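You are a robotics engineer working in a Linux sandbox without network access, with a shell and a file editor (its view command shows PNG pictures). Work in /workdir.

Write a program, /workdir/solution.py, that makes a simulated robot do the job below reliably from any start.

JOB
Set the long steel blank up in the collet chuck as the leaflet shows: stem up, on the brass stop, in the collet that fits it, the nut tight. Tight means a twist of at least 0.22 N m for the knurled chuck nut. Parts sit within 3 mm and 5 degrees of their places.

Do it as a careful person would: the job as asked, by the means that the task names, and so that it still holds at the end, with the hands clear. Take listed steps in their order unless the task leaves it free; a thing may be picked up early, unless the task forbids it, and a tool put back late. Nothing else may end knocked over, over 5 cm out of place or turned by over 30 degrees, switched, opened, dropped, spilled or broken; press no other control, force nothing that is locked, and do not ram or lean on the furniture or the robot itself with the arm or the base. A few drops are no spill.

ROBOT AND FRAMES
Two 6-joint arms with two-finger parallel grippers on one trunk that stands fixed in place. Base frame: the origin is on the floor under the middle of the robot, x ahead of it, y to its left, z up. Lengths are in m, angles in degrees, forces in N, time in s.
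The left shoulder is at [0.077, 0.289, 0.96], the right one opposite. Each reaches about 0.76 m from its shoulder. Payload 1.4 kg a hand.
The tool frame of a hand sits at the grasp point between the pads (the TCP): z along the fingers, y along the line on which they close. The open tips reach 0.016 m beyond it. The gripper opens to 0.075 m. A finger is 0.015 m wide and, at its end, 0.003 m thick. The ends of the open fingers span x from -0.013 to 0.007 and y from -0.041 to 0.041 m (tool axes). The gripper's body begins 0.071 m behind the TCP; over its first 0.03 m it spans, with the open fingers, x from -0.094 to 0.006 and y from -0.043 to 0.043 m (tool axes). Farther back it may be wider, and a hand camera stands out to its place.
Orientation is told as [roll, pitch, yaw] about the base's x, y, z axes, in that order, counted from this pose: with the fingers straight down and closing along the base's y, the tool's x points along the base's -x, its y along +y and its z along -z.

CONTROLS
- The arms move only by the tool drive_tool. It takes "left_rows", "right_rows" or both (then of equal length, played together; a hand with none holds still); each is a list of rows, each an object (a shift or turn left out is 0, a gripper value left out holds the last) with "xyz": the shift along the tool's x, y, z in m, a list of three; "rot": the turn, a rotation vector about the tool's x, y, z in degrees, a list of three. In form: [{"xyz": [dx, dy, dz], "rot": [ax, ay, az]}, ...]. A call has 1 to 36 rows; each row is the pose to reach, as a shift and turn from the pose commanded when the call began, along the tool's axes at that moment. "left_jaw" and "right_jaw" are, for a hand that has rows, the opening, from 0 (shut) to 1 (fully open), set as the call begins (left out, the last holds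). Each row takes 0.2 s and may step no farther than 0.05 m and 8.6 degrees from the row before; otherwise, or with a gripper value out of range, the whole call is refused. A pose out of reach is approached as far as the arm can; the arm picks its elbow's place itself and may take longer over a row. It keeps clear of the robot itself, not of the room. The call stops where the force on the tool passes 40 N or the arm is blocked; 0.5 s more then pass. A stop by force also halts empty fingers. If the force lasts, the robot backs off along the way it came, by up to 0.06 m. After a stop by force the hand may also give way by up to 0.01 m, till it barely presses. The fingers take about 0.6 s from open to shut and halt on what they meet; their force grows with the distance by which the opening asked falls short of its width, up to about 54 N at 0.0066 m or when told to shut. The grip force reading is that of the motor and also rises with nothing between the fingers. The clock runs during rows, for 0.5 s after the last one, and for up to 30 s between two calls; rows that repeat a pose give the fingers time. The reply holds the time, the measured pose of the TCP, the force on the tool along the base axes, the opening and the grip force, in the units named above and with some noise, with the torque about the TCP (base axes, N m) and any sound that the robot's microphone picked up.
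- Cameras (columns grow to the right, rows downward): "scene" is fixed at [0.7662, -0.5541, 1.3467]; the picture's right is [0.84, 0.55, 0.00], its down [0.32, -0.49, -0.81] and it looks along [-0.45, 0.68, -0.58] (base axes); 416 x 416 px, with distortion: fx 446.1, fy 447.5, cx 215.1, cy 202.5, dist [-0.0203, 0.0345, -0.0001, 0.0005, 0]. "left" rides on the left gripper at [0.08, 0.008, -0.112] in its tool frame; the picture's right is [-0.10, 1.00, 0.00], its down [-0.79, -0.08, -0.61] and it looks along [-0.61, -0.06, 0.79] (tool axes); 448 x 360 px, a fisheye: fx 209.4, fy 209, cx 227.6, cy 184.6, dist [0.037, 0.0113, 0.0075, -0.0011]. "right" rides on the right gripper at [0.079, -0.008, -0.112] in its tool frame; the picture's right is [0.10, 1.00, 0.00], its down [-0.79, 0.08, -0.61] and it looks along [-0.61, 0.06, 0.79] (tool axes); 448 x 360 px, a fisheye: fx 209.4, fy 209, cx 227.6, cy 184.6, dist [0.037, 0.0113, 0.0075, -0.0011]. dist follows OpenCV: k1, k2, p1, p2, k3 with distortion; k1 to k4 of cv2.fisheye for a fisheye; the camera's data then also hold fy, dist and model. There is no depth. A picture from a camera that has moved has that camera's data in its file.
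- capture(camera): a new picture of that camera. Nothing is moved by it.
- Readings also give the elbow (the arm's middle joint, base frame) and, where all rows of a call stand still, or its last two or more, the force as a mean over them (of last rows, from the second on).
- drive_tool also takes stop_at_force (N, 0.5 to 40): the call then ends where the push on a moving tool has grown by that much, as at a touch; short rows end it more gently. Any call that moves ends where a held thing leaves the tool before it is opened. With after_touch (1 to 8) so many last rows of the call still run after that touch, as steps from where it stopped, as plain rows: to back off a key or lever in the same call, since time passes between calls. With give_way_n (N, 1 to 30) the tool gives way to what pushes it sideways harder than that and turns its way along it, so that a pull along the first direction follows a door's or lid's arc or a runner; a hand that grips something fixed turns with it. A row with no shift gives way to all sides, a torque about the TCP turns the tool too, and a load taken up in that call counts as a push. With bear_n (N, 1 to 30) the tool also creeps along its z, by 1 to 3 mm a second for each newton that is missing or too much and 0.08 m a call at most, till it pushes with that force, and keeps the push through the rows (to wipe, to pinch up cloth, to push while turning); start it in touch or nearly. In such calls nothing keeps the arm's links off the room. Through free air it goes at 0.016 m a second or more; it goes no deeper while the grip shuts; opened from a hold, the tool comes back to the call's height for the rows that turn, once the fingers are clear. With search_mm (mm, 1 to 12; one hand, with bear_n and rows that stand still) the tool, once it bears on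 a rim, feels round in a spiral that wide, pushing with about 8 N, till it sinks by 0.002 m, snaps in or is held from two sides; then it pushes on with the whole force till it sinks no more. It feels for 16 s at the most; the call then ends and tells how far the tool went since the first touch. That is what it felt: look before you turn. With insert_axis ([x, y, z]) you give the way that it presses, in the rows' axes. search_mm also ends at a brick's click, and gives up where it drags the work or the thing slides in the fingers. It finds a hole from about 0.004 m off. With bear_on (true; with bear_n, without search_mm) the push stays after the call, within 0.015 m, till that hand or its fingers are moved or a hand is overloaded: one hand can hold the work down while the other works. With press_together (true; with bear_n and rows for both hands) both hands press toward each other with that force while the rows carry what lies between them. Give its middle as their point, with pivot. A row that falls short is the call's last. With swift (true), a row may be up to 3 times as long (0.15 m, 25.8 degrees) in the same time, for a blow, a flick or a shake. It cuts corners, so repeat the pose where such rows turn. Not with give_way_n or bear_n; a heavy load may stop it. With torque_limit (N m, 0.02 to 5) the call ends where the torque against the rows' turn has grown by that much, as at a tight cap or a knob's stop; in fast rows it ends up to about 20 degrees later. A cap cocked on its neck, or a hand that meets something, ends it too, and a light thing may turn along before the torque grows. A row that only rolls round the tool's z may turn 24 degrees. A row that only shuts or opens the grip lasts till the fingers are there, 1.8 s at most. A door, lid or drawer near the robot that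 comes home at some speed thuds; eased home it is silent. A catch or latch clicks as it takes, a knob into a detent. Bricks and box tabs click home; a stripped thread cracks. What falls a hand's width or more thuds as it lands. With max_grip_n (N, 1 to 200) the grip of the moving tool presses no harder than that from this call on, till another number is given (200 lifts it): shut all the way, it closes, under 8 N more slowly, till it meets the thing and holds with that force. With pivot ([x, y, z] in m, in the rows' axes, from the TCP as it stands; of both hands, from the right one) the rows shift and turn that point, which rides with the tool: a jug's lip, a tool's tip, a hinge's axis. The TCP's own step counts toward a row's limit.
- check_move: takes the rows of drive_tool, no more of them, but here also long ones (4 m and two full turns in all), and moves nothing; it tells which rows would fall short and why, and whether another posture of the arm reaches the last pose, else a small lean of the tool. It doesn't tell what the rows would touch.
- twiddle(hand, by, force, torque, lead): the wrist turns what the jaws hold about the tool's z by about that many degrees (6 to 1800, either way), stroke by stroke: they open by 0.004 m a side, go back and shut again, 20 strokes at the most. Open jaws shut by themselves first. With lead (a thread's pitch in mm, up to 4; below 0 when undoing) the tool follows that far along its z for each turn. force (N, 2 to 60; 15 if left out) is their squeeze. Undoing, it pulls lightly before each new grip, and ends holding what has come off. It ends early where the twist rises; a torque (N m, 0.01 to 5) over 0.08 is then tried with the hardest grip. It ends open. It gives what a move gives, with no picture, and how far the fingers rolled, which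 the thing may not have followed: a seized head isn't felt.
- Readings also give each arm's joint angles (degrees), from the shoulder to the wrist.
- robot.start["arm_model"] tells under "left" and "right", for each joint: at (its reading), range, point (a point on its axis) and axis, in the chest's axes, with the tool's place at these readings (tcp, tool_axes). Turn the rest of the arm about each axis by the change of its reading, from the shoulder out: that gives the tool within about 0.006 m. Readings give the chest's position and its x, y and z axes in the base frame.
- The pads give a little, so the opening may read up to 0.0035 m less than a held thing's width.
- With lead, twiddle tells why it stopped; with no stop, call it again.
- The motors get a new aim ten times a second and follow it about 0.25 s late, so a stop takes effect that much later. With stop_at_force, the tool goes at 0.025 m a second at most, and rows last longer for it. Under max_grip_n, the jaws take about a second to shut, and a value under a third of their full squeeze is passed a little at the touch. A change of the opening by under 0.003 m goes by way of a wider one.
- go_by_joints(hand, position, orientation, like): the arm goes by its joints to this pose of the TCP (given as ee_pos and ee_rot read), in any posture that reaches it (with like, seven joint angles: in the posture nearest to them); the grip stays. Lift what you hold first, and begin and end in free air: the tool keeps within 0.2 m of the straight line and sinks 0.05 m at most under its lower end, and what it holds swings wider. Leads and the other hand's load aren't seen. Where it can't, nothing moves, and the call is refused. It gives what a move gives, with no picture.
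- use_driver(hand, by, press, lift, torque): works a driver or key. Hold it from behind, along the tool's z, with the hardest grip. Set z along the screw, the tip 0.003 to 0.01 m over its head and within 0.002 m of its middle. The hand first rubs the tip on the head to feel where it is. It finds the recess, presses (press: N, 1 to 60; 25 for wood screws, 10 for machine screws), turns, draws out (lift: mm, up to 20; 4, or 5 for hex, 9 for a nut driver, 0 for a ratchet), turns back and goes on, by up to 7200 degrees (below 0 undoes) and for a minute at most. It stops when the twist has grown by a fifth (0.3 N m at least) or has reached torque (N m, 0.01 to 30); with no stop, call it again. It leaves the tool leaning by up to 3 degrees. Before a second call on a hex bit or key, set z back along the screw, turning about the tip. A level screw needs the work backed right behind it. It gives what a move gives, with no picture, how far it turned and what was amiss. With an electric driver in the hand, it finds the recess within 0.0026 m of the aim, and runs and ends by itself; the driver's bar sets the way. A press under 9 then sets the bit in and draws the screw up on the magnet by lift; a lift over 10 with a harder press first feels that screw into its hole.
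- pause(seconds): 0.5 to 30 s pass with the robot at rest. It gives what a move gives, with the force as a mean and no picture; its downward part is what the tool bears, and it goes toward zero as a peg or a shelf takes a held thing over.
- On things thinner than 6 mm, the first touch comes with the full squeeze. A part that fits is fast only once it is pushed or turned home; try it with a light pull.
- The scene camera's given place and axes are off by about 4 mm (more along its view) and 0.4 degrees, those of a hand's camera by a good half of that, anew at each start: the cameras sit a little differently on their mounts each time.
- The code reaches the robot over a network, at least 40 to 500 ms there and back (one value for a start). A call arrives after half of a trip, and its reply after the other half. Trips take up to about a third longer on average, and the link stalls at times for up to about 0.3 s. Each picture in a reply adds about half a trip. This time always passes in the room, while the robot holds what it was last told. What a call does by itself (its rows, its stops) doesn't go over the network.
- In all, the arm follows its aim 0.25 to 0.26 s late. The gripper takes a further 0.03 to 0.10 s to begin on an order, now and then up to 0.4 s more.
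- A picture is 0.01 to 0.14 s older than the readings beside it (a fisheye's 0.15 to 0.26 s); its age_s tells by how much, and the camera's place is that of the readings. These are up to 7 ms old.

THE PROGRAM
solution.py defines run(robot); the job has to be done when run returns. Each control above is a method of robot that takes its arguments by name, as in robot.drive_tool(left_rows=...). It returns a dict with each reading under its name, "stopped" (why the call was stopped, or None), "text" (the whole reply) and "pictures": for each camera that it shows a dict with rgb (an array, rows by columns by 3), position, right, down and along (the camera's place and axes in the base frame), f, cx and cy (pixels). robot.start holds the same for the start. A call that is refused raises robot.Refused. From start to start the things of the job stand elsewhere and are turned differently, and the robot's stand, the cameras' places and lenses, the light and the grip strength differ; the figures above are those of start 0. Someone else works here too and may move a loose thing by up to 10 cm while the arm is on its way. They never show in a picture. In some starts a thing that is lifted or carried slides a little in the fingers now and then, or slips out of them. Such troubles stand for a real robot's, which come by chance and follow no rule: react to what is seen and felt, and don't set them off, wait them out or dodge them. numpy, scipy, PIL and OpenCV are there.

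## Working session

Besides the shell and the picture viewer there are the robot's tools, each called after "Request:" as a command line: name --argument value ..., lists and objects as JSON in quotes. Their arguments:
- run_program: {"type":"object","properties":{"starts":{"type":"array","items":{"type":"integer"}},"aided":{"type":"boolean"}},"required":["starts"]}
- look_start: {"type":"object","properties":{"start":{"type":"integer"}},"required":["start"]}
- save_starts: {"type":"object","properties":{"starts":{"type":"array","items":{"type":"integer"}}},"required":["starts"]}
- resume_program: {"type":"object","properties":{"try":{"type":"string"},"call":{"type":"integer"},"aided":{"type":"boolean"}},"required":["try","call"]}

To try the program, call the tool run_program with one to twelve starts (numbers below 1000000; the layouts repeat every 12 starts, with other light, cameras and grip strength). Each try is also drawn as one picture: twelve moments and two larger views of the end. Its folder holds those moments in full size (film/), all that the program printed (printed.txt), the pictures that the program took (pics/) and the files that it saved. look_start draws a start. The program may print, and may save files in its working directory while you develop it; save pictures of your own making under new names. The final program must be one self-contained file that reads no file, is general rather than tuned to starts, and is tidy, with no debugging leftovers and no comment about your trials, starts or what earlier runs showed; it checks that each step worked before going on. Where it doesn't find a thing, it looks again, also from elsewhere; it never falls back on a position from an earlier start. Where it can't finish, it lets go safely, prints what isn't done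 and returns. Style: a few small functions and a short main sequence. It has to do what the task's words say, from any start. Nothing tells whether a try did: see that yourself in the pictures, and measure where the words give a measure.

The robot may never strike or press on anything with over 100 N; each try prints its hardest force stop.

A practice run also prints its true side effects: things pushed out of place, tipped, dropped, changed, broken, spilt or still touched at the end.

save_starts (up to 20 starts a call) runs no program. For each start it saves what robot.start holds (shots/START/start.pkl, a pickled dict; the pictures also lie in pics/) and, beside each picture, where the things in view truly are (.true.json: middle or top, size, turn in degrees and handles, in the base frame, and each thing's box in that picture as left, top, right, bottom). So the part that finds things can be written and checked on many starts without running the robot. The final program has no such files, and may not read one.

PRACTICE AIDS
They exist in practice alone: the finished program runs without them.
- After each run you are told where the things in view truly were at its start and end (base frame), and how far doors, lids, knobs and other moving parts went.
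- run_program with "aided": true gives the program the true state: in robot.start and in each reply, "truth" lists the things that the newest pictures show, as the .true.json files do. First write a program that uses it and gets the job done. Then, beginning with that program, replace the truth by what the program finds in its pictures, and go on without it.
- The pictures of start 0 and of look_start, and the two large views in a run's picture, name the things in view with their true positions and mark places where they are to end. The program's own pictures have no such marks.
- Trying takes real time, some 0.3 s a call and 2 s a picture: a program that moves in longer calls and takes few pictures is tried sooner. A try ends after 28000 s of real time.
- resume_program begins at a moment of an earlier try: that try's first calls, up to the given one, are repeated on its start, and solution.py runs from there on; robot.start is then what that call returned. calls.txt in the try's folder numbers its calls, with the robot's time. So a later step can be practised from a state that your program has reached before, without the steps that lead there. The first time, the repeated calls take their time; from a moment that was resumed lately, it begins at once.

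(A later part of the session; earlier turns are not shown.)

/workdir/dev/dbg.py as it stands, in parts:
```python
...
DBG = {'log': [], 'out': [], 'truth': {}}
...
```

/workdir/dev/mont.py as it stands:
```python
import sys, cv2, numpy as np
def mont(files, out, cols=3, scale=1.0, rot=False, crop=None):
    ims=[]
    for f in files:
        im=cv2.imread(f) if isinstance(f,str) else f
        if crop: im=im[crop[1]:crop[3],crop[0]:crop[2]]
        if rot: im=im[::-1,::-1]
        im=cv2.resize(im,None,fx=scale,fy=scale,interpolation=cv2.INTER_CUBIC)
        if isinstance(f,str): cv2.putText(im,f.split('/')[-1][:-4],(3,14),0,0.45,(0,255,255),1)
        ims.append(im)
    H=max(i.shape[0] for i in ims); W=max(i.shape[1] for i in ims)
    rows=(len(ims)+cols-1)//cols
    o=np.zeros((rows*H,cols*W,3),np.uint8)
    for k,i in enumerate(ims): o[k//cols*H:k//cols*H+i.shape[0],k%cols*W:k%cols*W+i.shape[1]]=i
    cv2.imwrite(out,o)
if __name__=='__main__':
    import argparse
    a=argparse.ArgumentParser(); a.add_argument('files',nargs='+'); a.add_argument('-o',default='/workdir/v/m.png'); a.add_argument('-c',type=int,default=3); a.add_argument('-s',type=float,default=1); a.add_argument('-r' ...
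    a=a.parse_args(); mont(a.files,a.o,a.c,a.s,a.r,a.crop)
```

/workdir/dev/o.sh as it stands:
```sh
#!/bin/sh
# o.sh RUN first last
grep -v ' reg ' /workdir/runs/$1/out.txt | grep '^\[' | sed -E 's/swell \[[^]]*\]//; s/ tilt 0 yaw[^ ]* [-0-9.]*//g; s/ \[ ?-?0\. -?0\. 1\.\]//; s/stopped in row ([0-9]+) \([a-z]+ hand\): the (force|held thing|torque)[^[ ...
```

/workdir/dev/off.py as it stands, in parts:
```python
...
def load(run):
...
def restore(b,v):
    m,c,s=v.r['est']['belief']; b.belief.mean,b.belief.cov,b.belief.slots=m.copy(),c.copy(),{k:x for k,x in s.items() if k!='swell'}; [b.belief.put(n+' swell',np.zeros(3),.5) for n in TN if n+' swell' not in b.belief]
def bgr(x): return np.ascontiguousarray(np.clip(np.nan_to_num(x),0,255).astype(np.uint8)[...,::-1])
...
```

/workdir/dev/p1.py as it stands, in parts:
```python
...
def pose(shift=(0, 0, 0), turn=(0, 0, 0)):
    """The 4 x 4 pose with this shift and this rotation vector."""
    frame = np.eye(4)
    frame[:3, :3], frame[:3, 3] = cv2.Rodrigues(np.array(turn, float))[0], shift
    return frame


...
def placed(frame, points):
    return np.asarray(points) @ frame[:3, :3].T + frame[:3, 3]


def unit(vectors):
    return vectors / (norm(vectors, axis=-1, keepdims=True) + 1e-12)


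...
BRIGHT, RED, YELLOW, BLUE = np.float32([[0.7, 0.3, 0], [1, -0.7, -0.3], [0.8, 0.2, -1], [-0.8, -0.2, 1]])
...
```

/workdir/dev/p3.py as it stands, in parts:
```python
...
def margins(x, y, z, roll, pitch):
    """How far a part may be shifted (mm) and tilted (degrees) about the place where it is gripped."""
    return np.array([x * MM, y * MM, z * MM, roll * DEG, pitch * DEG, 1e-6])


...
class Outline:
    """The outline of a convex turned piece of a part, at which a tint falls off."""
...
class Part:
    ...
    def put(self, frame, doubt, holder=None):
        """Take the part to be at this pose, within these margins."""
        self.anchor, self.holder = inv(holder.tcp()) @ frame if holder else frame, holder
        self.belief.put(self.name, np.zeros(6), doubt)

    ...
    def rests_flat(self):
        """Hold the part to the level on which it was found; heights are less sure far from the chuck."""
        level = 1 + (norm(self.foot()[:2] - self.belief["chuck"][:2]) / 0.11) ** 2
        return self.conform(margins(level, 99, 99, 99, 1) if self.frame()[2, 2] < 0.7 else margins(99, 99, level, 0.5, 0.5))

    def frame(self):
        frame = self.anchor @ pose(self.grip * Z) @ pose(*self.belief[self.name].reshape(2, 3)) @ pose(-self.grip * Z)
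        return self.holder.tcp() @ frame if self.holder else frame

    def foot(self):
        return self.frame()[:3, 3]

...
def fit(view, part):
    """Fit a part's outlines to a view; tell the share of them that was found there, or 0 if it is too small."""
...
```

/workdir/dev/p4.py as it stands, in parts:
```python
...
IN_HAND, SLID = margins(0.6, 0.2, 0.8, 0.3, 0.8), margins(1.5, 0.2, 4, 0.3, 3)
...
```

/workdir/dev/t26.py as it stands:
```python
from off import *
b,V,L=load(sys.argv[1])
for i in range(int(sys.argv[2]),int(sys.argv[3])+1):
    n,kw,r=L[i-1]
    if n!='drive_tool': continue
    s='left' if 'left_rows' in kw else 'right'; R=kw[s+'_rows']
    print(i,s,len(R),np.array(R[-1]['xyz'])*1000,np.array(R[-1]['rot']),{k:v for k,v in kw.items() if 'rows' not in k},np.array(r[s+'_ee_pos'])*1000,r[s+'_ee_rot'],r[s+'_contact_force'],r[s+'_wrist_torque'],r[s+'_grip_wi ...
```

Request:
run_program --starts '[0,1,2,3,4,5,6,7,8,9,10,11]' --aided true

```text
start 0: the program ran to its end; ended at 587 s after 288 calls; force stops 0; side effects: none; picture: runs/020_start0/film.png
truly, at the start (base frame, m): depth stop middle [0.583, -0.093, 0.735], turned 144.0 degrees; red-ringed collet middle [0.455, 0.123, 0.738], turned -141.0 degrees; long steel blank middle [0.579, -0.004, 0.772], turned -38.0 degrees; knurled chuck nut middle [0.489, 0.046, 0.733], turned 11.0 degrees; yellow-ringed collet middle [0.277, 0.117, 0.748], turned -45.0 degrees; blue-ringed collet middle [0.364, 0.204, 0.748], turned -45.0 degrees; collet board middle [0.32, 0.16, 0.729], turned -45.0 degrees; collet chuck leaflet middle [0.606, 0.169, 0.867], turned -42.0 degrees; chuck parts board middle [0.538, -0.055, 0.732], turned -38.0 degrees; round nozzle middle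 [0.574, -0.185, 0.746], turned -45.0 degrees; coolant valve fitting middle [0.634, -0.125, 0.759], turned -45.0 degrees; two-way branch middle [0.625, -0.236, 0.752], turned -45.0 degrees; hose board middle [0.631, -0.179, 0.73], turned -45.0 degrees
truly, at the end (base frame, m): long steel blank middle [0.395, 0.01, 0.812], turned -59.0 degrees; knurled chuck nut middle [0.395, 0.009, 0.796], turned -122.0 degrees; blue-ringed collet middle [0.364, 0.204, 0.748], turned -45.0 degrees; yellow-ringed collet middle [0.277, 0.117, 0.748], turned -45.0 degrees; collet board middle [0.32, 0.16, 0.729], turned -45.0 degrees
tight 1173 64.7 [0.21 0.27 0.37 0.39 0.39 0.46 0.46]

start 1: the program ran to its end; ended at 467 s after 265 calls; force stops 0; side effects: none; picture: runs/020_start1/film.png
truly, at the start (base frame, m): depth stop middle [0.46, 0.155, 0.735], turned 83.0 degrees; red-ringed collet middle [0.499, 0.024, 0.738], turned 103.0 degrees; long steel blank middle [0.602, -0.036, 0.772], turned -47.0 degrees; knurled chuck nut middle [0.577, 0.071, 0.733], turned -178.0 degrees; yellow-ringed collet middle [0.277, 0.117, 0.748], turned -45.0 degrees; blue-ringed collet middle [0.364, 0.204, 0.748], turned -45.0 degrees; collet board middle [0.32, 0.16, 0.729], turned -45.0 degrees; collet chuck leaflet middle [0.601, 0.215, 0.867], turned -45.0 degrees; chuck parts board middle [0.554, -0.081, 0.732], turned -47.0 degrees; round nozzle middle [0.574, -0.185, 0.746], turned -45.0 degrees; coolant valve fitting middle [0.634, -0.125, 0.759], turned -45.0 degrees; two-way branch middle [0.625, -0.236, 0.752], turned -45.0 degrees; hose board middle [0.631, -0.179, 0.73], turned -45.0 degrees
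truly, at the end (base frame, m): long steel blank middle [0.395, 0.009, 0.812], turned -53.0 degrees; knurled chuck nut middle [0.395, 0.009, 0.797], turned 136.0 degrees; blue-ringed collet middle [0.364, 0.204, 0.748], turned -45.0 degrees; yellow-ringed collet middle [0.277, 0.117, 0.748], turned -45.0 degrees; collet board middle [0.32, 0.16, 0.729], turned -45.0 degrees
the nut slipped out of the fingers
tight 1124 65.7 [0.1  0.33 0.5  0.54]

start 2: the program ran to its end; ended at 385 s after 237 calls; force stops 0; side effects: none; picture: runs/020_start2/film.png
truly, at the start (base frame, m): depth stop middle [0.395, -0.088, 0.735], turned -100.0 degrees; red-ringed collet middle [0.499, -0.007, 0.738], turned -52.0 degrees; long steel blank middle [0.622, 0.001, 0.772], turned -41.0 degrees; knurled chuck nut middle [0.488, 0.143, 0.733], turned -172.0 degrees; yellow-ringed collet middle [0.277, 0.117, 0.748], turned -45.0 degrees; blue-ringed collet middle [0.364, 0.204, 0.748], turned -45.0 degrees; collet board middle [0.32, 0.16, 0.729], turned -45.0 degrees; collet chuck leaflet middle [0.606, 0.218, 0.867], turned -46.0 degrees; round nozzle middle [0.574, -0.185, 0.746], turned -45.0 degrees; chuck parts board middle [0.578, -0.049, 0.732], turned -41.0 degrees; coolant valve fitting middle [0.634, -0.125, 0.759], turned -45.0 degrees; two-way branch middle [0.625, -0.236, 0.752], turned -45.0 degrees; hose board middle [0.631, -0.179, 0.73], turned -45.0 degrees; short hose piece middle [0.689, -0.173, 0.751], turned -45.0 degrees
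truly, at the end (base frame, m): long steel blank middle [0.395, 0.009, 0.812], turned -11.0 degrees; knurled chuck nut middle [0.395, 0.009, 0.797], turned -148.0 degrees; blue-ringed collet middle [0.364, 0.204, 0.748], turned -45.0 degrees; yellow-ringed collet middle [0.277, 0.117, 0.748], turned -45.0 degrees; collet board middle [0.32, 0.16, 0.729], turned -45.0 degrees
tight 1102 64.8 [0.26 0.43 0.55]

start 3: the program ran to its end; ended at 516 s after 296 calls; force stops 0; side effects: none; picture: runs/020_start3/film.png
truly, at the start (base frame, m): depth stop middle [0.69, -0.039, 0.735], turned 109.0 degrees; red-ringed collet middle [0.408, 0.145, 0.738], turned -157.0 degrees; long steel blank middle [0.593, -0.019, 0.772], turned -45.0 degrees; knurled chuck nut middle [0.503, 0.086, 0.733], turned 49.0 degrees; blue-ringed collet middle [0.364, 0.204, 0.748], turned -45.0 degrees; yellow-ringed collet middle [0.277, 0.117, 0.748], turned -45.0 degrees; collet board middle [0.32, 0.16, 0.729], turned -45.0 degrees; collet chuck leaflet middle [0.608, 0.178, 0.867], turned -47.0 degrees; chuck parts board middle [0.547, -0.066, 0.732], turned -45.0 degrees
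truly, at the end (base frame, m): long steel blank middle [0.396, 0.009, 0.812], turned -15.0 degrees; knurled chuck nut middle [0.395, 0.009, 0.797], turned 42.0 degrees; blue-ringed collet middle [0.364, 0.204, 0.748], turned -45.0 degrees; collet board middle [0.32, 0.16, 0.729], turned -45.0 degrees; yellow-ringed collet middle [0.277, 0.117, 0.748], turned -45.0 degrees
tight 1104 65.2 [0.17 0.44 0.59]

start 4: the program ran to its end; ended at 358 s after 223 calls; force stops 0; side effects: none; picture: runs/020_start4/film.png
truly, at the start (base frame, m): depth stop middle [0.571, 0.103, 0.735], turned 8.0 degrees; red-ringed collet middle [0.568, 0.183, 0.738], turned 120.0 degrees; long steel blank middle [0.624, -0.027, 0.772], turned -106.0 degrees; knurled chuck nut middle [0.433, 0.183, 0.738], turned 116.0 degrees; round nozzle middle [0.475, -0.137, 0.746], turned -90.0 degrees; two-way branch middle [0.475, -0.209, 0.752], turned -90.0 degrees; hose board middle [0.52, -0.173, 0.73], turned -90.0 degrees; coolant valve fitting middle [0.56, -0.137, 0.759], turned -90.0 degrees; chuck parts board middle [0.561, -0.009, 0.732], turned -106.0 degrees; short hose piece middle [0.565, -0.209, 0.751], turned -90.0 degrees; yellow-ringed collet middle [0.478, 0.287, 0.748], turned -90.0 degrees
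truly, at the end (base frame, m): long steel blank middle [0.486, 0.126, 0.812], turned -95.0 degrees; knurled chuck nut middle [0.486, 0.127, 0.797], turned 114.0 degrees; yellow-ringed collet middle [0.478, 0.287, 0.748], turned -90.0 degrees; two-way branch middle [0.475, -0.209, 0.752], turned -90.0 degrees
tight 1106 64.8 [0.17 0.33 0.48 0.51]

start 5: the program ran to its end; ended at 379 s after 232 calls; force stops 0; side effects: none; picture: runs/020_start5/film.png
truly, at the start (base frame, m): depth stop middle [0.447, -0.056, 0.735], turned -14.0 degrees; red-ringed collet middle [0.407, 0.113, 0.738], turned -1.0 degrees; long steel blank middle [0.575, -0.02, 0.772], turned -41.0 degrees; knurled chuck nut middle [0.469, 0.085, 0.733], turned 123.0 degrees; blue-ringed collet middle [0.364, 0.204, 0.748], turned -45.0 degrees; yellow-ringed collet middle [0.277, 0.117, 0.748], turned -45.0 degrees; collet board middle [0.32, 0.16, 0.729], turned -45.0 degrees; collet chuck leaflet middle [0.623, 0.191, 0.867], turned -45.0 degrees; chuck parts board middle [0.532, -0.071, 0.732], turned -41.0 degrees; round nozzle middle [0.574, -0.185, 0.746], turned -45.0 degrees; coolant valve fitting middle [0.634, -0.125, 0.759], turned -45.0 degrees; two-way branch middle [0.625, -0.236, 0.752], turned -45.0 degrees; hose board middle [0.631, -0.179, 0.73], turned -45.0 degrees; short hose piece middle [0.689, -0.173, 0.751], turned -45.0 degrees
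truly, at the end (base frame, m): long steel blank middle [0.395, 0.009, 0.812], turned -51.0 degrees; knurled chuck nut middle [0.395, 0.009, 0.797], turned 109.0 degrees; blue-ringed collet middle [0.364, 0.204, 0.748], turned -45.0 degrees; collet board middle [0.32, 0.16, 0.729], turned -45.0 degrees; yellow-ringed collet middle [0.277, 0.117, 0.748], turned -45.0 degrees
tight 1113 64.8 [0.02 0.3  0.44 0.53]

start 6: the program ran to its end; ended at 569 s after 284 calls; force stops 0; side effects: none; picture: runs/020_start6/film.png
truly, at the start (base frame, m): depth stop middle [0.423, 0.444, 0.735], turned 109.0 degrees; red-ringed collet middle [0.427, 0.238, 0.738], turned -17.0 degrees; long steel blank middle [0.573, 0.371, 0.772], turned -38.0 degrees; knurled chuck nut middle [0.266, 0.356, 0.733], turned -50.0 degrees; yellow-ringed collet middle [0.241, 0.435, 0.748], turned -45.0 degrees; collet board middle [0.285, 0.479, 0.729], turned -45.0 degrees; round nozzle middle [0.539, 0.133, 0.746], turned -45.0 degrees; blue-ringed collet middle [0.329, 0.523, 0.748], turned -45.0 degrees; two-way branch middle [0.59, 0.082, 0.752], turned -45.0 degrees; chuck parts board middle [0.533, 0.319, 0.732], turned -38.0 degrees; hose board middle [0.596, 0.139, 0.73], turned -45.0 degrees; coolant valve fitting middle [0.599, 0.193, 0.759], turned -45.0 degrees; collet chuck leaflet middle [0.565, 0.533, 0.867], turned -45.0 degrees; short hose piece middle [0.653, 0.146, 0.751], turned -45.0 degrees
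truly, at the end (base frame, m): long steel blank middle [0.36, 0.327, 0.812], turned -41.0 degrees; knurled chuck nut middle [0.36, 0.327, 0.796], turned -41.0 degrees; yellow-ringed collet middle [0.241, 0.435, 0.748], turned -45.0 degrees; collet board middle [0.285, 0.479, 0.729], turned -45.0 degrees; blue-ringed collet middle [0.329, 0.523, 0.748], turned -45.0 degrees; collet chuck leaflet middle [0.565, 0.533, 0.867], turned -45.0 degrees
the collet is not where it was
the blank is not where it was
tight 1314 65.4 [0.18 0.25 0.41 0.48]

start 7: the program ran to its end; ended at 447 s after 249 calls; force stops 0; side effects: none; picture: runs/020_start7/film.png
truly, at the start (base frame, m): depth stop middle [0.373, -0.068, 0.735], turned -21.0 degrees; red-ringed collet middle [0.425, 0.209, 0.738], turned -24.0 degrees; long steel blank middle [0.599, -0.009, 0.772], turned -50.0 degrees; knurled chuck nut middle [0.473, 0.155, 0.733], turned -70.0 degrees; blue-ringed collet middle [0.364, 0.204, 0.748], turned -45.0 degrees; yellow-ringed collet middle [0.276, 0.117, 0.748], turned -45.0 degrees; collet board middle [0.32, 0.161, 0.729], turned -45.0 degrees; collet chuck leaflet middle [0.609, 0.198, 0.867], turned -46.0 degrees; chuck parts board middle [0.548, -0.052, 0.732], turned -50.0 degrees; round nozzle middle [0.574, -0.185, 0.746], turned -45.0 degrees; coolant valve fitting middle [0.634, -0.125, 0.759], turned -45.0 degrees; two-way branch middle [0.625, -0.236, 0.752], turned -45.0 degrees; hose board middle [0.631, -0.179, 0.73], turned -45.0 degrees; short hose piece middle [0.689, -0.173, 0.751], turned -45.0 degrees
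truly, at the end (base frame, m): long steel blank middle [0.395, 0.009, 0.812], turned -57.0 degrees; knurled chuck nut middle [0.395, 0.009, 0.797], turned -95.0 degrees; blue-ringed collet middle [0.364, 0.204, 0.748], turned -45.0 degrees; collet board middle [0.32, 0.161, 0.729], turned -45.0 degrees; yellow-ringed collet middle [0.276, 0.117, 0.748], turned -45.0 degrees
the collet slipped out of the fingers
tight 1108 64.8 [0.13 0.35 0.47 0.53]

start 8: the program ran to its end; ended at 439 s after 250 calls; force stops 0; side effects: none; picture: runs/020_start8/film.png
truly, at the start (base frame, m): depth stop middle [0.338, 0.073, 0.735], turned 33.0 degrees; red-ringed collet middle [0.634, 0.027, 0.738], turned -115.0 degrees; long steel blank middle [0.563, -0.018, 0.772], turned -48.0 degrees; knurled chuck nut middle [0.506, 0.132, 0.733], turned 42.0 degrees; yellow-ringed collet middle [0.277, 0.117, 0.748], turned -45.0 degrees; blue-ringed collet middle [0.364, 0.204, 0.748], turned -45.0 degrees; collet board middle [0.32, 0.16, 0.729], turned -45.0 degrees; chuck parts board middle [0.514, -0.062, 0.732], turned -48.0 degrees; collet chuck leaflet middle [0.601, 0.215, 0.867], turned -45.0 degrees; round nozzle middle [0.574, -0.185, 0.746], turned -45.0 degrees; coolant valve fitting middle [0.634, -0.125, 0.759], turned -45.0 degrees; two-way branch middle [0.625, -0.236, 0.752], turned -45.0 degrees; hose board middle [0.631, -0.179, 0.73], turned -45.0 degrees; short hose piece middle [0.689, -0.173, 0.751], turned -45.0 degrees
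truly, at the end (base frame, m): long steel blank middle [0.395, 0.01, 0.812], turned -59.0 degrees; knurled chuck nut middle [0.395, 0.009, 0.797], turned 20.0 degrees; blue-ringed collet middle [0.364, 0.204, 0.748], turned -45.0 degrees; collet board middle [0.32, 0.16, 0.729], turned -45.0 degrees; yellow-ringed collet middle [0.277, 0.117, 0.748], turned -45.0 degrees
tight 1102 65.8 [0.24 0.39 0.53 0.56]

start 9: the program ran to its end; ended at 488 s after 269 calls; force stops 0; side effects: none; picture: runs/020_start9/film.png
truly, at the start (base frame, m): depth stop middle [0.494, 0.047, 0.735], turned -75.0 degrees; red-ringed collet middle [0.395, 0.13, 0.738], turned 58.0 degrees; long steel blank middle [0.587, 0.038, 0.772], turned -43.0 degrees; knurled chuck nut middle [0.685, -0.032, 0.733], turned 93.0 degrees; yellow-ringed collet middle [0.277, 0.117, 0.748], turned -45.0 degrees; blue-ringed collet middle [0.364, 0.204, 0.748], turned -45.0 degrees; collet board middle [0.32, 0.16, 0.729], turned -45.0 degrees; collet chuck leaflet middle [0.598, 0.213, 0.867], turned -44.0 degrees; round nozzle middle [0.574, -0.185, 0.746], turned -45.0 degrees; chuck parts board middle [0.542, -0.01, 0.732], turned -43.0 degrees; coolant valve fitting middle [0.634, -0.125, 0.759], turned -45.0 degrees; two-way branch middle [0.625, -0.236, 0.752], turned -45.0 degrees; hose board middle [0.631, -0.179, 0.73], turned -45.0 degrees; short hose piece middle [0.689, -0.173, 0.751], turned -45.0 degrees
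truly, at the end (base frame, m): red-ringed collet middle [0.395, 0.009, 0.788], turned 8.0 degrees; long steel blank middle [0.395, 0.009, 0.812], turned -54.0 degrees; knurled chuck nut middle [0.395, 0.009, 0.797], turned 100.0 degrees; blue-ringed collet middle [0.364, 0.204, 0.748], turned -45.0 degrees; yellow-ringed collet middle [0.277, 0.117, 0.748], turned -45.0 degrees; collet board middle [0.32, 0.16, 0.729], turned -45.0 degrees
the stop is not where it was
tight 1101 64.1 [0.16 0.33 0.46 0.44]

start 10: the program ran to its end; ended at 190 s after 121 calls; force stops 0; side effects: none; picture: runs/020_start10/film.png
truly, at the start (base frame, m): depth stop middle [0.43, 0.167, 0.735], turned -132.0 degrees; red-ringed collet middle [0.479, 0.205, 0.738], turned -130.0 degrees; long steel blank middle [0.563, 0.055, 0.772], turned -25.0 degrees; knurled chuck nut middle [0.679, -0.024, 0.733], turned -113.0 degrees; yellow-ringed collet middle [0.277, 0.117, 0.748], turned -45.0 degrees; collet board middle [0.32, 0.16, 0.729], turned -45.0 degrees; blue-ringed collet middle [0.364, 0.204, 0.748], turned -45.0 degrees; chuck parts board middle [0.535, -0.004, 0.732], turned -25.0 degrees; round nozzle middle [0.574, -0.185, 0.746], turned -45.0 degrees; coolant valve fitting middle [0.634, -0.125, 0.759], turned -45.0 degrees
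truly, at the end (base frame, m): depth stop middle [0.395, 0.009, 0.755], turned 177.0 degrees; red-ringed collet middle [0.431, 0.193, 0.738], turned -32.0 degrees; long steel blank middle [0.563, 0.055, 0.772], turned -25.0 degrees; knurled chuck nut middle [0.679, -0.024, 0.733], turned -113.0 degrees; blue-ringed collet middle [0.364, 0.204, 0.748], turned -45.0 degrees; yellow-ringed collet middle [0.277, 0.117, 0.748], turned -45.0 degrees; collet board middle [0.32, 0.16, 0.729], turned -45.0 degrees; collet chuck leaflet middle [0.601, 0.215, 0.867], turned -45.0 degrees; chuck parts board middle [0.535, -0.004, 0.732], turned -25.0 degrees; coolant valve fitting middle [0.634, -0.125, 0.759], turned -45.0 degrees; round nozzle middle [0.574, -0.185, 0.746], turned -45.0 degrees; hose board middle [0.631, -0.179, 0.73], turned -45.0 degrees
the collet slipped out of the fingers
CRASH Trouble('the collet was not found')

start 11: the program ran to its end; ended at 461 s after 302 calls; force stops 0; side effects: none; picture: runs/020_start11/film.png
truly, at the start (base frame, m): depth stop middle [0.487, 0.136, 0.735], turned -63.0 degrees; red-ringed collet middle [0.561, 0.156, 0.738], turned -172.0 degrees; long steel blank middle [0.654, -0.087, 0.772], turned -84.0 degrees; knurled chuck nut middle [0.604, 0.038, 0.733], turned -17.0 degrees; yellow-ringed collet middle [0.478, 0.237, 0.748], turned -90.0 degrees; round nozzle middle [0.475, -0.187, 0.746], turned -90.0 degrees; two-way branch middle [0.475, -0.259, 0.752], turned -90.0 degrees; collet board middle [0.54, 0.237, 0.729], turned -90.0 degrees; coolant valve fitting middle [0.56, -0.187, 0.759], turned -90.0 degrees; hose board middle [0.52, -0.223, 0.73], turned -90.0 degrees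; blue-ringed collet middle [0.602, 0.237, 0.748], turned -90.0 degrees; chuck parts board middle [0.588, -0.094, 0.732], turned -84.0 degrees; short hose piece middle [0.565, -0.259, 0.751], turned -90.0 degrees
truly, at the end (base frame, m): red-ringed collet middle [0.486, 0.077, 0.788], turned 180.0 degrees; long steel blank middle [0.654, -0.087, 0.772], turned -84.0 degrees; knurled chuck nut middle [0.604, 0.038, 0.733], turned -17.0 degrees; chuck parts board middle [0.588, -0.094, 0.732], turned -84.0 degrees; coolant valve fitting middle [0.56, -0.187, 0.759], turned -90.0 degrees; short hose piece middle [0.565, -0.259, 0.751], turned -90.0 degrees; hose board middle [0.52, -0.223, 0.73], turned -90.0 degrees; round nozzle middle [0.475, -0.187, 0.746], turned -90.0 degrees; collet chuck leaflet middle [0.776, 0.072, 0.867], turned -90.0 degrees; two-way branch middle [0.475, -0.259, 0.752], turned -90.0 degrees; blue-ringed collet middle [0.602, 0.237, 0.748], turned -90.0 degrees; collet board middle [0.54, 0.237, 0.729], turned -90.0 degrees; yellow-ringed collet middle [0.478, 0.237, 0.748], turned -90.0 degrees; coolant line leaflet middle [0.777, -0.448, 0.867], turned -90.0 degrees
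the fingers did not get the stop
the fingers did not get the stop
the blank is not where it was
the blank is not where it was
the blank is not where it was
the blank is not where it was
the blank is not where it was
the blank is not where it was
the blank is not where it was
CRASH Trouble('the blank could not be brought to the chuck')
```

```bash
cd /workdir; cat > dev/s.sh <<'E'
#!/bin/sh
# s.sh PREFIX : one line a run
for d in $(ls -d /workdir/runs/$1* | sort -V); do echo "$(basename $d): $(awk '/plan (stop|collet|blank|nut)/{printf "| %s %s%s ", $3, substr($4,1,1), $5; h=0} /held/&&!/thing/{if(!h){s=$0; sub(/.*err /,"",s); sub(/ foot.*/,"",s); printf "%s ", s}; h=1} /SLID/{printf "SLID%s ",$1} /LOST/{printf "LOST%s ",$1} /insert True/{printf "BLOCK%s ",$1} /! drive/&&!/torque grew/{printf "!%s ",$1}' $d/out.txt)"; done
E
sh dev/s.sh 020
```

```text
020_start0: | stop r25 [ 0.1 -0.9 0.5] tilt 0.2 1 | collet l5 [-0.5 1.3 -0.5] tilt 0.5 1 | blank l35 [-1.2 1.1 -0.7] tilt 0.6 1 | nut l10 [-0.3 1.2 -1.3] tilt 0.8 1 
020_start1: | stop l5 [-0.9 -0. -1.1] tilt 0.2 0 | collet l15 [-0.5 0.5 -0.7] tilt 1.3 2 | blank l45 [-2.8 2.1 -0.3] tilt 0.2 0 ![126] BLOCK[126] | nut l25 ![160] LOST[161] | nut l20 [-1. -0.7 -0. ] tilt 0.9 0 
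020_start2: | stop l10 [-0.3 1.1 -1.2] tilt 0.6 1 | collet l20 [-0.9 1. -0.9] tilt 0.5 1 | blank l30 | blank l40 [-1.6 1.4 -0.1] tilt 0.5 0 ![118] BLOCK[118] | nut l0 [-0.1 1.1 -1.7] tilt 1.7 0 SLID[162] 
020_start3: | stop r50 [-0. -0.1 -0.7] tilt 0.3 1 | collet l0 [-0.2 0.6 -0.4] tilt 0.4 1 | blank l35 [-2.2 1.2 -0.8] tilt 0.3 0 ![163] BLOCK[163] | nut l0 [-0.2 0.6 -0.3] tilt 0.1 1 
020_start4: | stop l20 [ 0.2 0.8 -0.4] tilt 0.6 1 | collet l15 [-0.2 0.3 0.4] tilt 0.9 1 | blank l45 [-1. 0.6 0. ] tilt 0.3 0 | nut l10 [0.9 0.4 0. ] tilt 0.6 1 
020_start5: | stop l15 [-0.7 0.7 -1.3] tilt 0.2 1 | collet l0 [-1.4 1.6 0.3] tilt 0.6 1 | blank l30 [-0.3 0.9 -1.2] tilt 0.3 0 | nut l0 [-0.1 0.9 -0.6] tilt 0.7 0 
020_start6: | stop l0 [ 0.6 1.5 -1.2] tilt 0.6 1 SLID[57] | collet l0 LOST[68] | collet l0 [ 0. 1.7 -0.6] tilt 0.2 1 | blank l0 LOST[118] | blank l25 | blank l15 [ 0.5 1.7 -0.9] tilt 0.4 0 | nut l0 [ 1.8 1.6 -1.2] tilt 1.4 1 
020_start7: | stop l0 [-0.6 1.7 -0.9] tilt 0.1 0 | collet l0 ![78] LOST[79] | collet l0 [-0.5 1.2 -0.2] tilt 1.8 3 | blank l35 [-1.9 2.3 0.5] tilt 0.4 0 | nut l0 [-0.1 0.4 -0.3] tilt 0.3 1 SLID[172] 
020_start8: | stop l0 [-0.8 0.5 -0.1] tilt 0.2 1 | collet l35 [ 0.6 0.1 -1.3] tilt 0.5 1 ![101] BLOCK[101] | blank l30 [-0.8 1.6 -1.4] tilt 0.2 1 | nut l0 [0.8 1.7 0.2] tilt 0.6 1 
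020_start9: | stop l5 LOST[39] | stop l5 [-0.1 0.5 -1.1] tilt 0.3 1 | collet l0 [ 0.2 1.1 -0.2] tilt 0.7 2 | blank l30 [-1.2 1.7 -0.9] tilt 0.6 1 | nut r50 [ 0.6 -0.3 -0.9] tilt 0.2 0 ![201] BLOCK[201] 
020_start10: | stop l0 [-0.6 0.3 -0.2] tilt 0.4 0 | collet l0 ![73] LOST[74] 
020_start11: | stop l5 LOST[48] | stop l5 LOST[74] | stop l5 [0.4 1.5 0.7] tilt 0.2 1 | collet l10 [ 0.3 1.3 -0.8] tilt 0.1 1 | blank r35 LOST[182] | blank r35 LOST[202] | blank r35 LOST[222] | blank r35 LOST[242] | blank r35 LOST[262] | blank r35 LOST[282] | blank r35 LOST[302] 
```

```bash
cd /workdir; sh dev/o.sh 020_start10 | awk '/plan collet/{f=1} f' | grep -v 'fit \(blank\|nut\)\|conform' | cut -c1-140 | head -50; echo; sh dev/o.sh 020_start11 30 130 | awk '/plan stop/{f=1} f' | grep -v 'fit \(blank\|nut\|collet\)\|conform\|like\|spot\|locate' | cut -c1-140 | head -42
```

```text
[58] plan collet left 0 [0.9 0.79] [-16.29 54.62 75.84 50.85 -1.88 -48.79]
[61] fit collet 0.91 mid [485.1 202.8 736.5] d [-0.1 0.2 -1.5 -0.5 0.1]  collet:[479. 205. 738.]
[61] like 0.83
[64] fit collet 0.93 mid [484.9 203.6 736.5] d [-0.3 0.9 -1.5 -0.2 0.1]  collet:[479. 205. 738.]
[64] like 0.83
[67] fit collet 0.92 mid [484.5 203.7 737.3] d [-0.7 1. -0.7 -0.2 0. ]  collet:[479. 205. 738.]
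[67] like 0.79
[70] fit collet 0.9 mid [484.5 204.1 737.9] d [-0.7 1.4 -0.1 -0.2 -0. ]  collet:[479. 205. 738.]
[70] like 0.59
[70] miss [ 0.18 -0.21 1.17]
[71] width 24.8
[73] ! drive_tool STOP(9 held thing) 
[74] LOST the collet slipped out of the fingers
[85] spot blank 0.56 [717.5 55.6 730. ] blank:[563. 55. 772.]
[85] spot nut 0.85 [679.8 -22.1 720. ] nut:[679. -24. 733.]
[85] locate nut [0. 0.87 0.83 0.85]
[85] spot collet 0.47 [ 673.5 -143.4 730. ] collet:[431. 193. 738.] tilt 180 yaw -32.0
[85] fit collet 0.14 mid [ 668.4 -150.9 750.2] d [-5.3 -8. 2.2 2.5 -0.6]  collet:[431. 193. 738.] tilt 180 yaw -32.0
[85] fit collet 0.2 mid [ 674.7 -134.7 735.8] d [ 1.4 7. -12.4 7.8 0.7]  collet:[431. 193. 738.] tilt 180 yaw -32.0
[85] locate collet [0. 0. 0. 0.]
[96] spot blank 0.79 [569.6 53.7 730. ] blank:[563. 55. 772.]
[96] locate blank [0.52 0.52 0.49 0.7 ]
[96] spot nut 0.88 [681.1 -20.2 720. ] nut:[679. -24. 733.]
[96] locate nut [0. 0.85 0.87 0.92]
[96] spot collet 0.46 [ 705.6 -178.3 720. ] collet:[431. 193. 738.] tilt 180 yaw -32.0
[96] fit collet 0.26 mid [ 707.9 -177.3 740.6] d [ 0.6 0.3 2.5 3.6 -8.3]  collet:[431. 193. 738.] tilt 180 yaw -32.0
[96] fit collet 0.19 mid [ 702.6 -176.5 730.6] d [-3.4 1.6 -7.4 1. -2.1]  collet:[431. 193. 738.] tilt 180 yaw -32.0
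[96] locate collet [0. 0. 0. 0.]
[109] spot blank 0.66 [570. 54.4 730. ] blank:[563. 55. 772.]
[109] spot nut 0.86 [679.2 -20.7 720. ] nut:[679. -24. 733.]
[109] locate nut [1. 1. 0.95 0.88]
[109] spot collet 0.68 [425.6 179.6 720. ] collet:[431. 193. 738.] tilt 180 yaw -32.0
[109] fit collet 0.3 mid [421.2 175. 737.5] d [-4. -4.3 -0.5 -1.7 2.2]  collet:[431. 193. 738.] tilt 180 yaw -32.0
[109] locate collet [0. 0. 0. 0.]
[121] spot blank 0.49 [357.6 220.6 730. ] blank:[563. 55. 772.]
[121] spot nut 0.71 [681. -25.8 720. ] nut:[679. -24. 733.]
[121] locate nut [0.95 0. 0. 0. ]
[121] spot collet 0.38 [ 675.6 -144.4 730. ] collet:[431. 193. 738.] tilt 180 yaw -32.0
[121] cpu 26.504503815000003

[34] plan stop left 5 [2.5 2.15] [-24.21 54.23 77.06 44.97 -6.09 -64.08]
[37] fit stop 0.83 mid [479.5 140.6 734.6] d [-0.6 -0.6 -0.4 -0.2 0.2]  stop:[487. 136. 735.]
[40] fit stop 0.84 mid [479.8 140.7 734.7] d [-0.3 -0.5 -0.3 -0.2 0.1]  stop:[487. 136. 735.]
[43] fit stop 0.9 mid [480.3 141.3 734. ] d [ 0.1 0.1 -1. -0.1 0.1]  stop:[487. 136. 735.]
[46] fit stop 0.98 mid [480.3 141.6 734.2] d [ 0.1 0.4 -0.8 -0.1 0.2]  stop:[487. 136. 735.]
[46] miss [-0.1 -0.4 0.76]
[47] width 20.8
[48] LOST the fingers did not get the stop
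[59] fit stop 0.85 mid [480.8 141.7 736.1] d [-0.1 0.9 1.1 -0.9 0.4]  stop:[487. 136. 735.]
[59] fit stop 0.92 mid [481. 140.7 735.1] d [ 0. -0.2 0.1 -0.2 0.5]  stop:[487. 136. 735.]
[59] fit stop 0.82 mid [480.4 140.5 734.8] d [-0.6 -0.4 -0.2 -0.3 0.4]  stop:[487. 136. 735.]
[59] fit stop 0.68 mid [480.7 140.6 734.6] d [-0.2 -0.2 -0.4 -0.4 0.3]  stop:[487. 136. 735.]
[59] plan stop left 5 [2.6 2.24] [-24.07 54.64 76.34 45.47 -6.06 -63.93]
[63] fit stop 0.92 mid [479.7 140.6 734.7] d [-1.2 -0.3 -0.3 -0.1 0.1]  stop:[487. 136. 735.]
[66] fit stop 0.88 mid [479.7 140.7 734.7] d [-1.3 -0.2 -0.3 -0.1 0.1]  stop:[487. 136. 735.]
[69] fit stop 0.79 mid [479.7 141.1 734.3] d [-1.2 0.2 -0.7 -0.1 0.1]  stop:[487. 136. 735.]
[72] fit stop 0.95 mid [480.1 141.6 734. ] d [-0.9 0.7 -1. -0. 0.1]  stop:[487. 136. 735.]
[72] miss [-0.53 -0.73 1.2 ]
[73] width 21.4
[74] LOST the fingers did not get the stop
[85] fit stop 0.76 mid [480.7 141.8 735.8] d [ 0.5 1.2 0.8 -0.5 0.3]  stop:[487. 136. 735.]
[85] fit stop 0.73 mid [480.5 140.2 733.4] d [ 0.3 -0.4 -1.6 0. 0.4]  stop:[487. 136. 735.]
[85] fit stop 0.96 mid [480.8 140.7 734.9] d [ 0.5 0.1 -0.1 -0.3 0.4]  stop:[487. 136. 735.]
[85] fit stop 0.86 mid [480.1 140.5 734.6] d [-0.1 -0.1 -0.4 -0.2 0.4]  stop:[487. 136. 735.]
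[85] plan stop left 5 [2.56 2.2 ] [-24.13 54.66 76.28 45.57 -6.02 -63.86]
[89] fit stop 0.88 mid [479.5 140.3 734.6] d [-0.8 -0.3 -0.4 -0.1 0.1]  stop:[487. 136. 735.]
[92] fit stop 0.75 mid [479.6 140.6 734.6] d [-0.7 -0. -0.4 -0.1 0.1]  stop:[487. 136. 735.]
[95] fit stop 0.88 mid [480. 140.9 734.3] d [-0.2 0.3 -0.7 -0.1 0.1]  stop:[487. 136. 735.]
[98] fit stop 0.89 mid [480.1 141.2 734.3] d [-0.1 0.6 -0.7 -0. 0.1]  stop:[487. 136. 735.]
[98] miss [-0.06 0.2 -1.02]
[99] width 15.5
[104] fit stop 0.81 mid [478.4 82.8 829.2] d [ 0.3 0.2 -0.5 0. -0.7]  stop:[485. 76. 829.] tilt 1 yaw -1.0
[104] fit stop 0.92 mid [478.1 82.9 829.7] d [ 0.1 0.2 -0.1 0. -0.2]  stop:[485. 76. 829.] tilt 1 yaw -1.0
[104] held stop err [0.4 1.5 0.7] tilt 0.2 1 foot [-0.6 0.6 94.7]
[107] fit stop 0.92 mid [479.1 81.6 819.4] d [ 0.2 0.2 -0.2 0. -0.4]  stop:[486. 75. 819.] tilt 1 yaw -1.0
[107] fit stop 0.92 mid [478.9 81.7 819.6] d [ 0.1 0.2 -0. 0. -0.1]  stop:[486. 75. 819.] tilt 1 yaw -1.0
[107] held stop err [0.2 1.3 0.6] tilt 0.1 1 foot [ 0.2 -0.7 84.6]
[107] miss [-0.22 0.65 -2.59]
[108] insert False [ 1.45 -1.27 65.3 ] [ 5.7 -2.1 -0.7]
[112] truth stop:[486. 77. 755.] collet:[561. 156. 738.] blank:[654. -87. 772.] nut:[604. 38. 733.]
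[112] plan collet left 10 [0.67 0. ] [-15.81 69.16 45.66 53.29 -2.06 -2.17]
[124] miss [1.07 0.44 2.19]
```

```bash
cd /workdir/dev; export OMP_NUM_THREADS=1; for i in 47 73 99; do python t26.py 020_start11 $i $i | cut -c1-250; done; sh o.sh 020_start11 176 202 | grep -v 'nut' | cut -c1-130; for a in "1 121 129" "2 113 121" "3 158 166" "8 97 104" "9 197 204"; do set -- $a; sh o.sh 020_start$1 $2 $3 | grep 'held\|insert\|truth\|miss'; done; python - <<'E'
from off import *
b,V,L=load('020_start11')
print([ (L[i-1][2]['left_grip_force'],L[i-1][2]['clock']-L[i-3][2]['clock']) for i in (47,73,99)])
mont([cv2.resize(bgr(v.rgb)[::-1,::-1],None,fx=1.4,fy=1.4) for v in V if v.i in (46,179,182)],'/workdir/v/m.png',3,1)
E
```

```text
47 left 2 [ 0. -0. -0.] [ 0.  0. -0.] {'max_grip_n': 40, 'left_jaw': 0.0} [483.8 135.6 752.6] [0.3, -6.9, -88.0] [-4.8, 2.0, 1.5] [-0.23, -0.45, -0.03] 0.0208 None
73 left 2 [ 0. -0. -0.] [ 0.  0. -0.] {'max_grip_n': 40, 'left_jaw': 0.0} [484.  135.5 751.2] [0.5, -6.9, -88.3] [2.8, -1.4, 1.2] [0.0, 0.14, 0.02] 0.0214 None
99 left 2 [ 0. -0. -0.] [ 0.  0. -0.] {'max_grip_n': 40, 'left_jaw': 0.0} [484.1 137.1 754.9] [0.4, -6.8, -88.1] [-1.8, 0.1, 0.8] [-0.03, -0.04, -0.04] 0.0155 None
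[176] fit blank 0.65 mid [644.7 -81.4 770.6] d [-3.7 -2.1 -1.9 -0.3 0.5]  blank:[654. -87. 772.]
[176] like 0.47
[176] conform blank 0.2 [-3.7 -2.1 -1.9 -0.3 0.5]
[179] fit blank 0.68 mid [644.2 -81.2 770.5] d [-4.2 -1.8 -2. -0.1 0.4]  blank:[654. -87. 772.]
[179] like 0.28
[179] conform blank 0.2 [-4.2 -1.8 -2. -0.1 0.4]
[182] fit blank 0.65 mid [644.4 -81.6 770.1] d [-4. -2.3 -2.4 -0.1 0.3]  blank:[654. -87. 772.]
[182] like 0.04
[182] LOST the blank is not where it was
[193] spot blank 0.62 [643.7 -82.2 730. ] blank:[654. -87. 772.]
[193] fit blank 0.7 mid [643.4 -80.5 770.3] d [-0.3 1.7 -2.2 0.3 0.2]  blank:[654. -87. 772.]
[193] fit blank 0.71 mid [644.8 -79.9 769.9] d [ 1.2 2.4 -2.6 -0.1 1.2]  blank:[654. -87. 772.]
[193] fit blank 0.64 mid [645.6 -80.3 769.1] d [ 2. 1.9 -3.4 -0.1 1.3]  blank:[654. -87. 772.]
[193] fit blank 0.62 mid [645.6 -80. 769. ] d [ 2. 2.2 -3.5 -0.1 1.2]  blank:[654. -87. 772.]
[193] conform blank 1.0 [ 2. 2.2 -3.5 -0.1 1.2]
[193] locate blank [0.7 0.71 0.64 0.62]
[193] plan blank right 35 [2.33 0. ] [19.89 68.84 45. 28.02 0.87 0.55]
[196] fit blank 0.59 mid [645.1 -81.4 769.8] d [ 1.5 0.8 -2.7 -0.1 0.9]  blank:[654. -87. 772.]
[196] like 0.47
[196] conform blank 0.5 [ 1.5 0.8 -2.7 -0.1 0.9]
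[199] fit blank 0.65 mid [644.3 -81.4 770.2] d [ 0.7 0.8 -2.3 -0. 0.6]  blank:[654. -87. 772.]
[199] like 0.21
[199] conform blank 0.3 [ 0.7 0.8 -2.3 -0. 0.6]
[202] fit blank 0.68 mid [643.9 -81.5 770.2] d [ 0.3 0.7 -2.3 0. 0.5]  blank:[654. -87. 772.]
[202] like 0.05
[202] LOST the blank is not where it was
[122] held blank err [-2.1 1.6 0.6] tilt 0.2 0 foot [-0.2 -1.1 92.1]
[122] miss [ 0.16 1.09 -0.07]
[125] held blank err [-2.3 1.1 0.1] tilt 0.1 0 foot [-0.3 -0.6 90.6]
[125] miss [0.33 0.6 1.35]
[126] insert True [ 0.39 -0.88 83.28] [ 0.3 -0.6 0. ]
[129] held blank err [-1.9 1.3 -0.8] tilt 1.0 5 foot [ -1.4 2.1 105.7]
[114] held blank err [-1.6 1.4 -0.1] tilt 0.5 0 foot [ 0.8 -0.4 109.4]
[117] held blank err [-1.8 1.6 -1.7] tilt 0.3 1 foot [ 0.3 0.1 90.8]
[117] miss [-0.3 -0.13 1.24]
[118] insert True [-0.57 1.38 80.83] [-1.5 2.1 -0.1]
[159] held blank err [-2.4 1.4 -0.4] tilt 0.0 0 foot [ 0.7 -0.3 92.1]
[159] miss [-0.65 0.28 -0.11]
[162] held blank err [-2. 0.9 -0.5] tilt 0.2 0 foot [ 0.1 0.1 91. ]
[162] miss [-0.12 -0.06 0.97]
[163] insert True [-0.5 0.6 82.4] [-1.7 0.7 -0.7]
[166] held blank err [-2.2 0.1 -0.4] tilt 0.6 0 foot [ 2.3 0.3 107.1]
[97] held collet err [ 0.6 0.1 -1.3] tilt 0.5 1 foot [ 0.6 0.5 96.7]
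[100] held collet err [ 0.7 -0.7 -1.5] tilt 0.4 1 foot [-0.3 0.8 81.5]
[100] miss [ 0.3 -0.77 0.47]
[101] insert True [ 0.81 -1.37 56.05] [-2.5 0.6 0.6]
[197] held nut err [ 0.6 -0.3 -0.9] tilt 0.2 0 foot [ 0.7 -1. 157.1]
[200] held nut err [-0.6 -0.1 0.2] tilt 0.4 0 foot [-0.4 0.3 97.2]
[200] miss [ 0.42 -0.28 1.85]
[201] insert True [ 0.37 0.12 72.82] [ 1. 0.4 -3.1]
[(36.8, 1.9000000000000057), (36.8, 1.7000000000000028), (38.5, 1.8000000000000114)]
```

View /workdir/v/m.png

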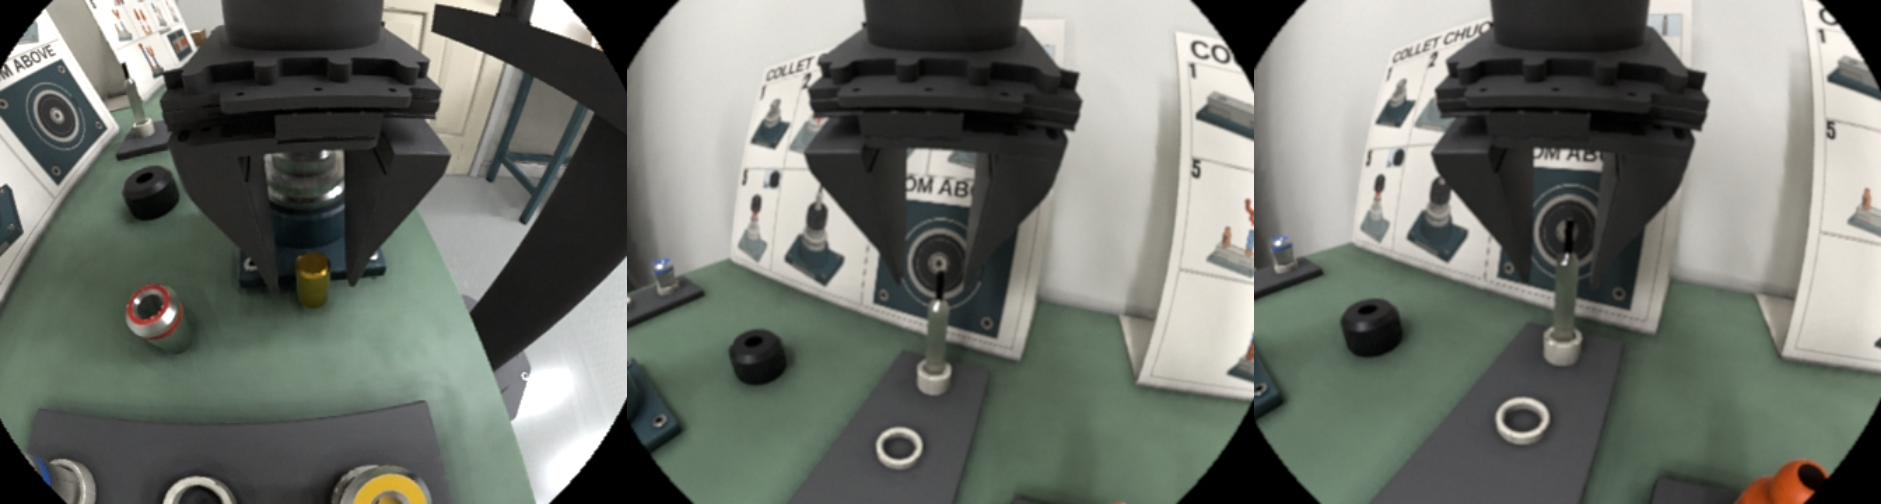

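```bash
cd /workdir/dev; export OMP_NUM_THREADS=1; sh o.sh 020_start6 112 135 | grep 'blank' | grep -v conform| cut -c1-140 | head -12; cat > t28.py <<'E'
from off import *
import re
S.DBG['log']=[[0,0,{}]]
data=[]
for k in range(10):
    run=f'020_start{k}'; b,V,L=load(run); out=open(f'/workdir/runs/{run}/out.txt').read()
    p0=int(re.findall(r'\[(\d+)\] plan blank',out)[-1]); errs=np.array([[float(x) for x in e.split()] for e in re.findall(r'held blank err \[([^\]]*)\]',out)[:3]]).mean(0)
    W=[v for v in V if v.i>p0 and any(f[0]=='blank' for f in v.r.get('fits',[]))]
    h=[v for v in W if v.width<.013][0]; W=[v for v in W if v.i<h.i]
    for v in W: v.camera=lambda cam=v.r['est']['hand']@v.r['est']['mount']:cam
    def F(v): fw=unit(-v.r['est']['hand'][:3,0]*[1,1,0]); return np.array([fw,np.cross(Z,fw),Z])
    data.append((b,W,F(W[-1]),F(h)@errs))
for top,s0,s1,r in ((83.6,1.2,15.1,10.8),(83.8,0.5,15,10.8),(84,0,15,10.8),(83.6,0,14.5,10.8),(83.6,0,14.5,11),(83.6,0.5,14.5,11)):
    E=[]
    for b,W,F,err in data:
        restore(b,W[0]); p=b.loose[2]; old=W[-1].r['fits'][-1][1]
        p.outlines[0]=Outline(-BRIGHT,(2.1,66.5),(2.1,top)); p.sleeve[1]=Outline(BRIGHT,(r,s0),(r,s1))
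        p.put(pose(np.r_[old[:2,3],.73]),margins(3,3,2,.4,.4)); sh=[]
        for v in W: sh.append(fit(v,p)); p.rests_flat()
        E.append(np.r_[err+F@(placed(p.frame(),.0425*Z)-placed(old,.0425*Z))*1000,np.mean(sh),b.belief['blank swell']])
    E=np.array(E); print(top,s0,s1,r,E.mean(0),E.std(0)[:3],E[:,0].round(1))
E
python t28.py
```

```text
[112] fit blank 0.48 mid [563.5 368.2 768.4] d [ 0.2 -1.6 -4.1 -0.8 0.7]  blank:[573. 371. 772.]
[115] fit blank 0.53 mid [562.6 368.2 767.9] d [-0.7 -1.7 -4.6 -0.6 0.6]  blank:[573. 371. 772.]
[118] fit blank 0.3 mid [562.9 369.5 768.1] d [-0.4 -0.4 -4.4 -0.3 0.5]  blank:[580. 372. 773.] tilt 10 yaw -39.0
[118] LOST the blank is not where it was
[130] spot blank 0.59 [586.6 367.5 730. ] blank:[595. 371. 772.]
[130] fit blank 0.44 mid [574.7 367.4 772.3] d [-10.3 -0.4 -0.4 2.2 14.5]  blank:[595. 371. 772.]
[130] fit blank 0.21 mid [574. 369.5 775.8] d [-11. 1.9 3.1 1.2 13.8]  blank:[595. 371. 772.]
[130] fit blank 0.22 mid [573.3 373.1 776.8] d [-11.9 5.6 4.1 0.4 12.8]  blank:[595. 371. 772.]
[130] fit blank 0.31 mid [573.9 369.6 775.1] d [-11.2 2.1 2.5 -0.1 12.9]  blank:[595. 371. 772.]
[130] locate blank [0.44 0. 0. 0. ]
[130] plan blank left 25 [1.84 0.17] [ 7.51 69.63 38.07 59.68 -3.76 -13.61]
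[133] fit blank 0.67 mid [584.7 371.9 778.7] d [-2. 4.5 6.2 -0.5 -1.3]  blank:[595. 371. 772.]
83.6 1.2 15.1 10.8 [-1.79  0.26 -0.7   0.69 -0.09  0.07  0.16] [1.14 0.57 0.52] [-1.8 -3.2 -2.1 -2.5 -1.4 -0.9  0.6 -3.5 -1.1 -2. ]
83.8 0.5 15 10.8 [-0.77  0.2  -1.    0.69 -0.07  0.13  0.16] [1.07 0.57 0.61] [-0.7 -2.1 -1.  -1.4 -0.1  0.2  1.3 -2.6 -0.3 -1. ]
84 0 15 10.8 [ 0.02  0.15 -1.25  0.69 -0.07  0.17  0.16] [1.   0.57 0.67] [ 0.  -1.3 -0.1 -0.6  0.9  1.   1.7 -1.6  0.6 -0.3]
83.6 0 14.5 10.8 [-0.09  0.15 -1.03  0.7  -0.03  0.15  0.22] [0.97 0.57 0.62] [-0.1 -1.3 -0.2 -0.6  0.7  0.7  1.7 -1.8  0.4 -0.4]
83.6 0 14.5 11 [-0.05  0.15 -1.05  0.7  -0.03  0.15  0.02] [0.99 0.57 0.64] [-0.  -1.3 -0.2 -0.7  0.8  0.8  1.7 -1.8  0.4 -0.3]
83.6 0.5 14.5 11 [-0.61  0.19 -0.94  0.7  -0.05  0.13  0.06] [1.03 0.57 0.6 ] [-0.6 -2.  -0.8 -1.3 -0.   0.3  1.4 -2.2  0.  -0.8]
```

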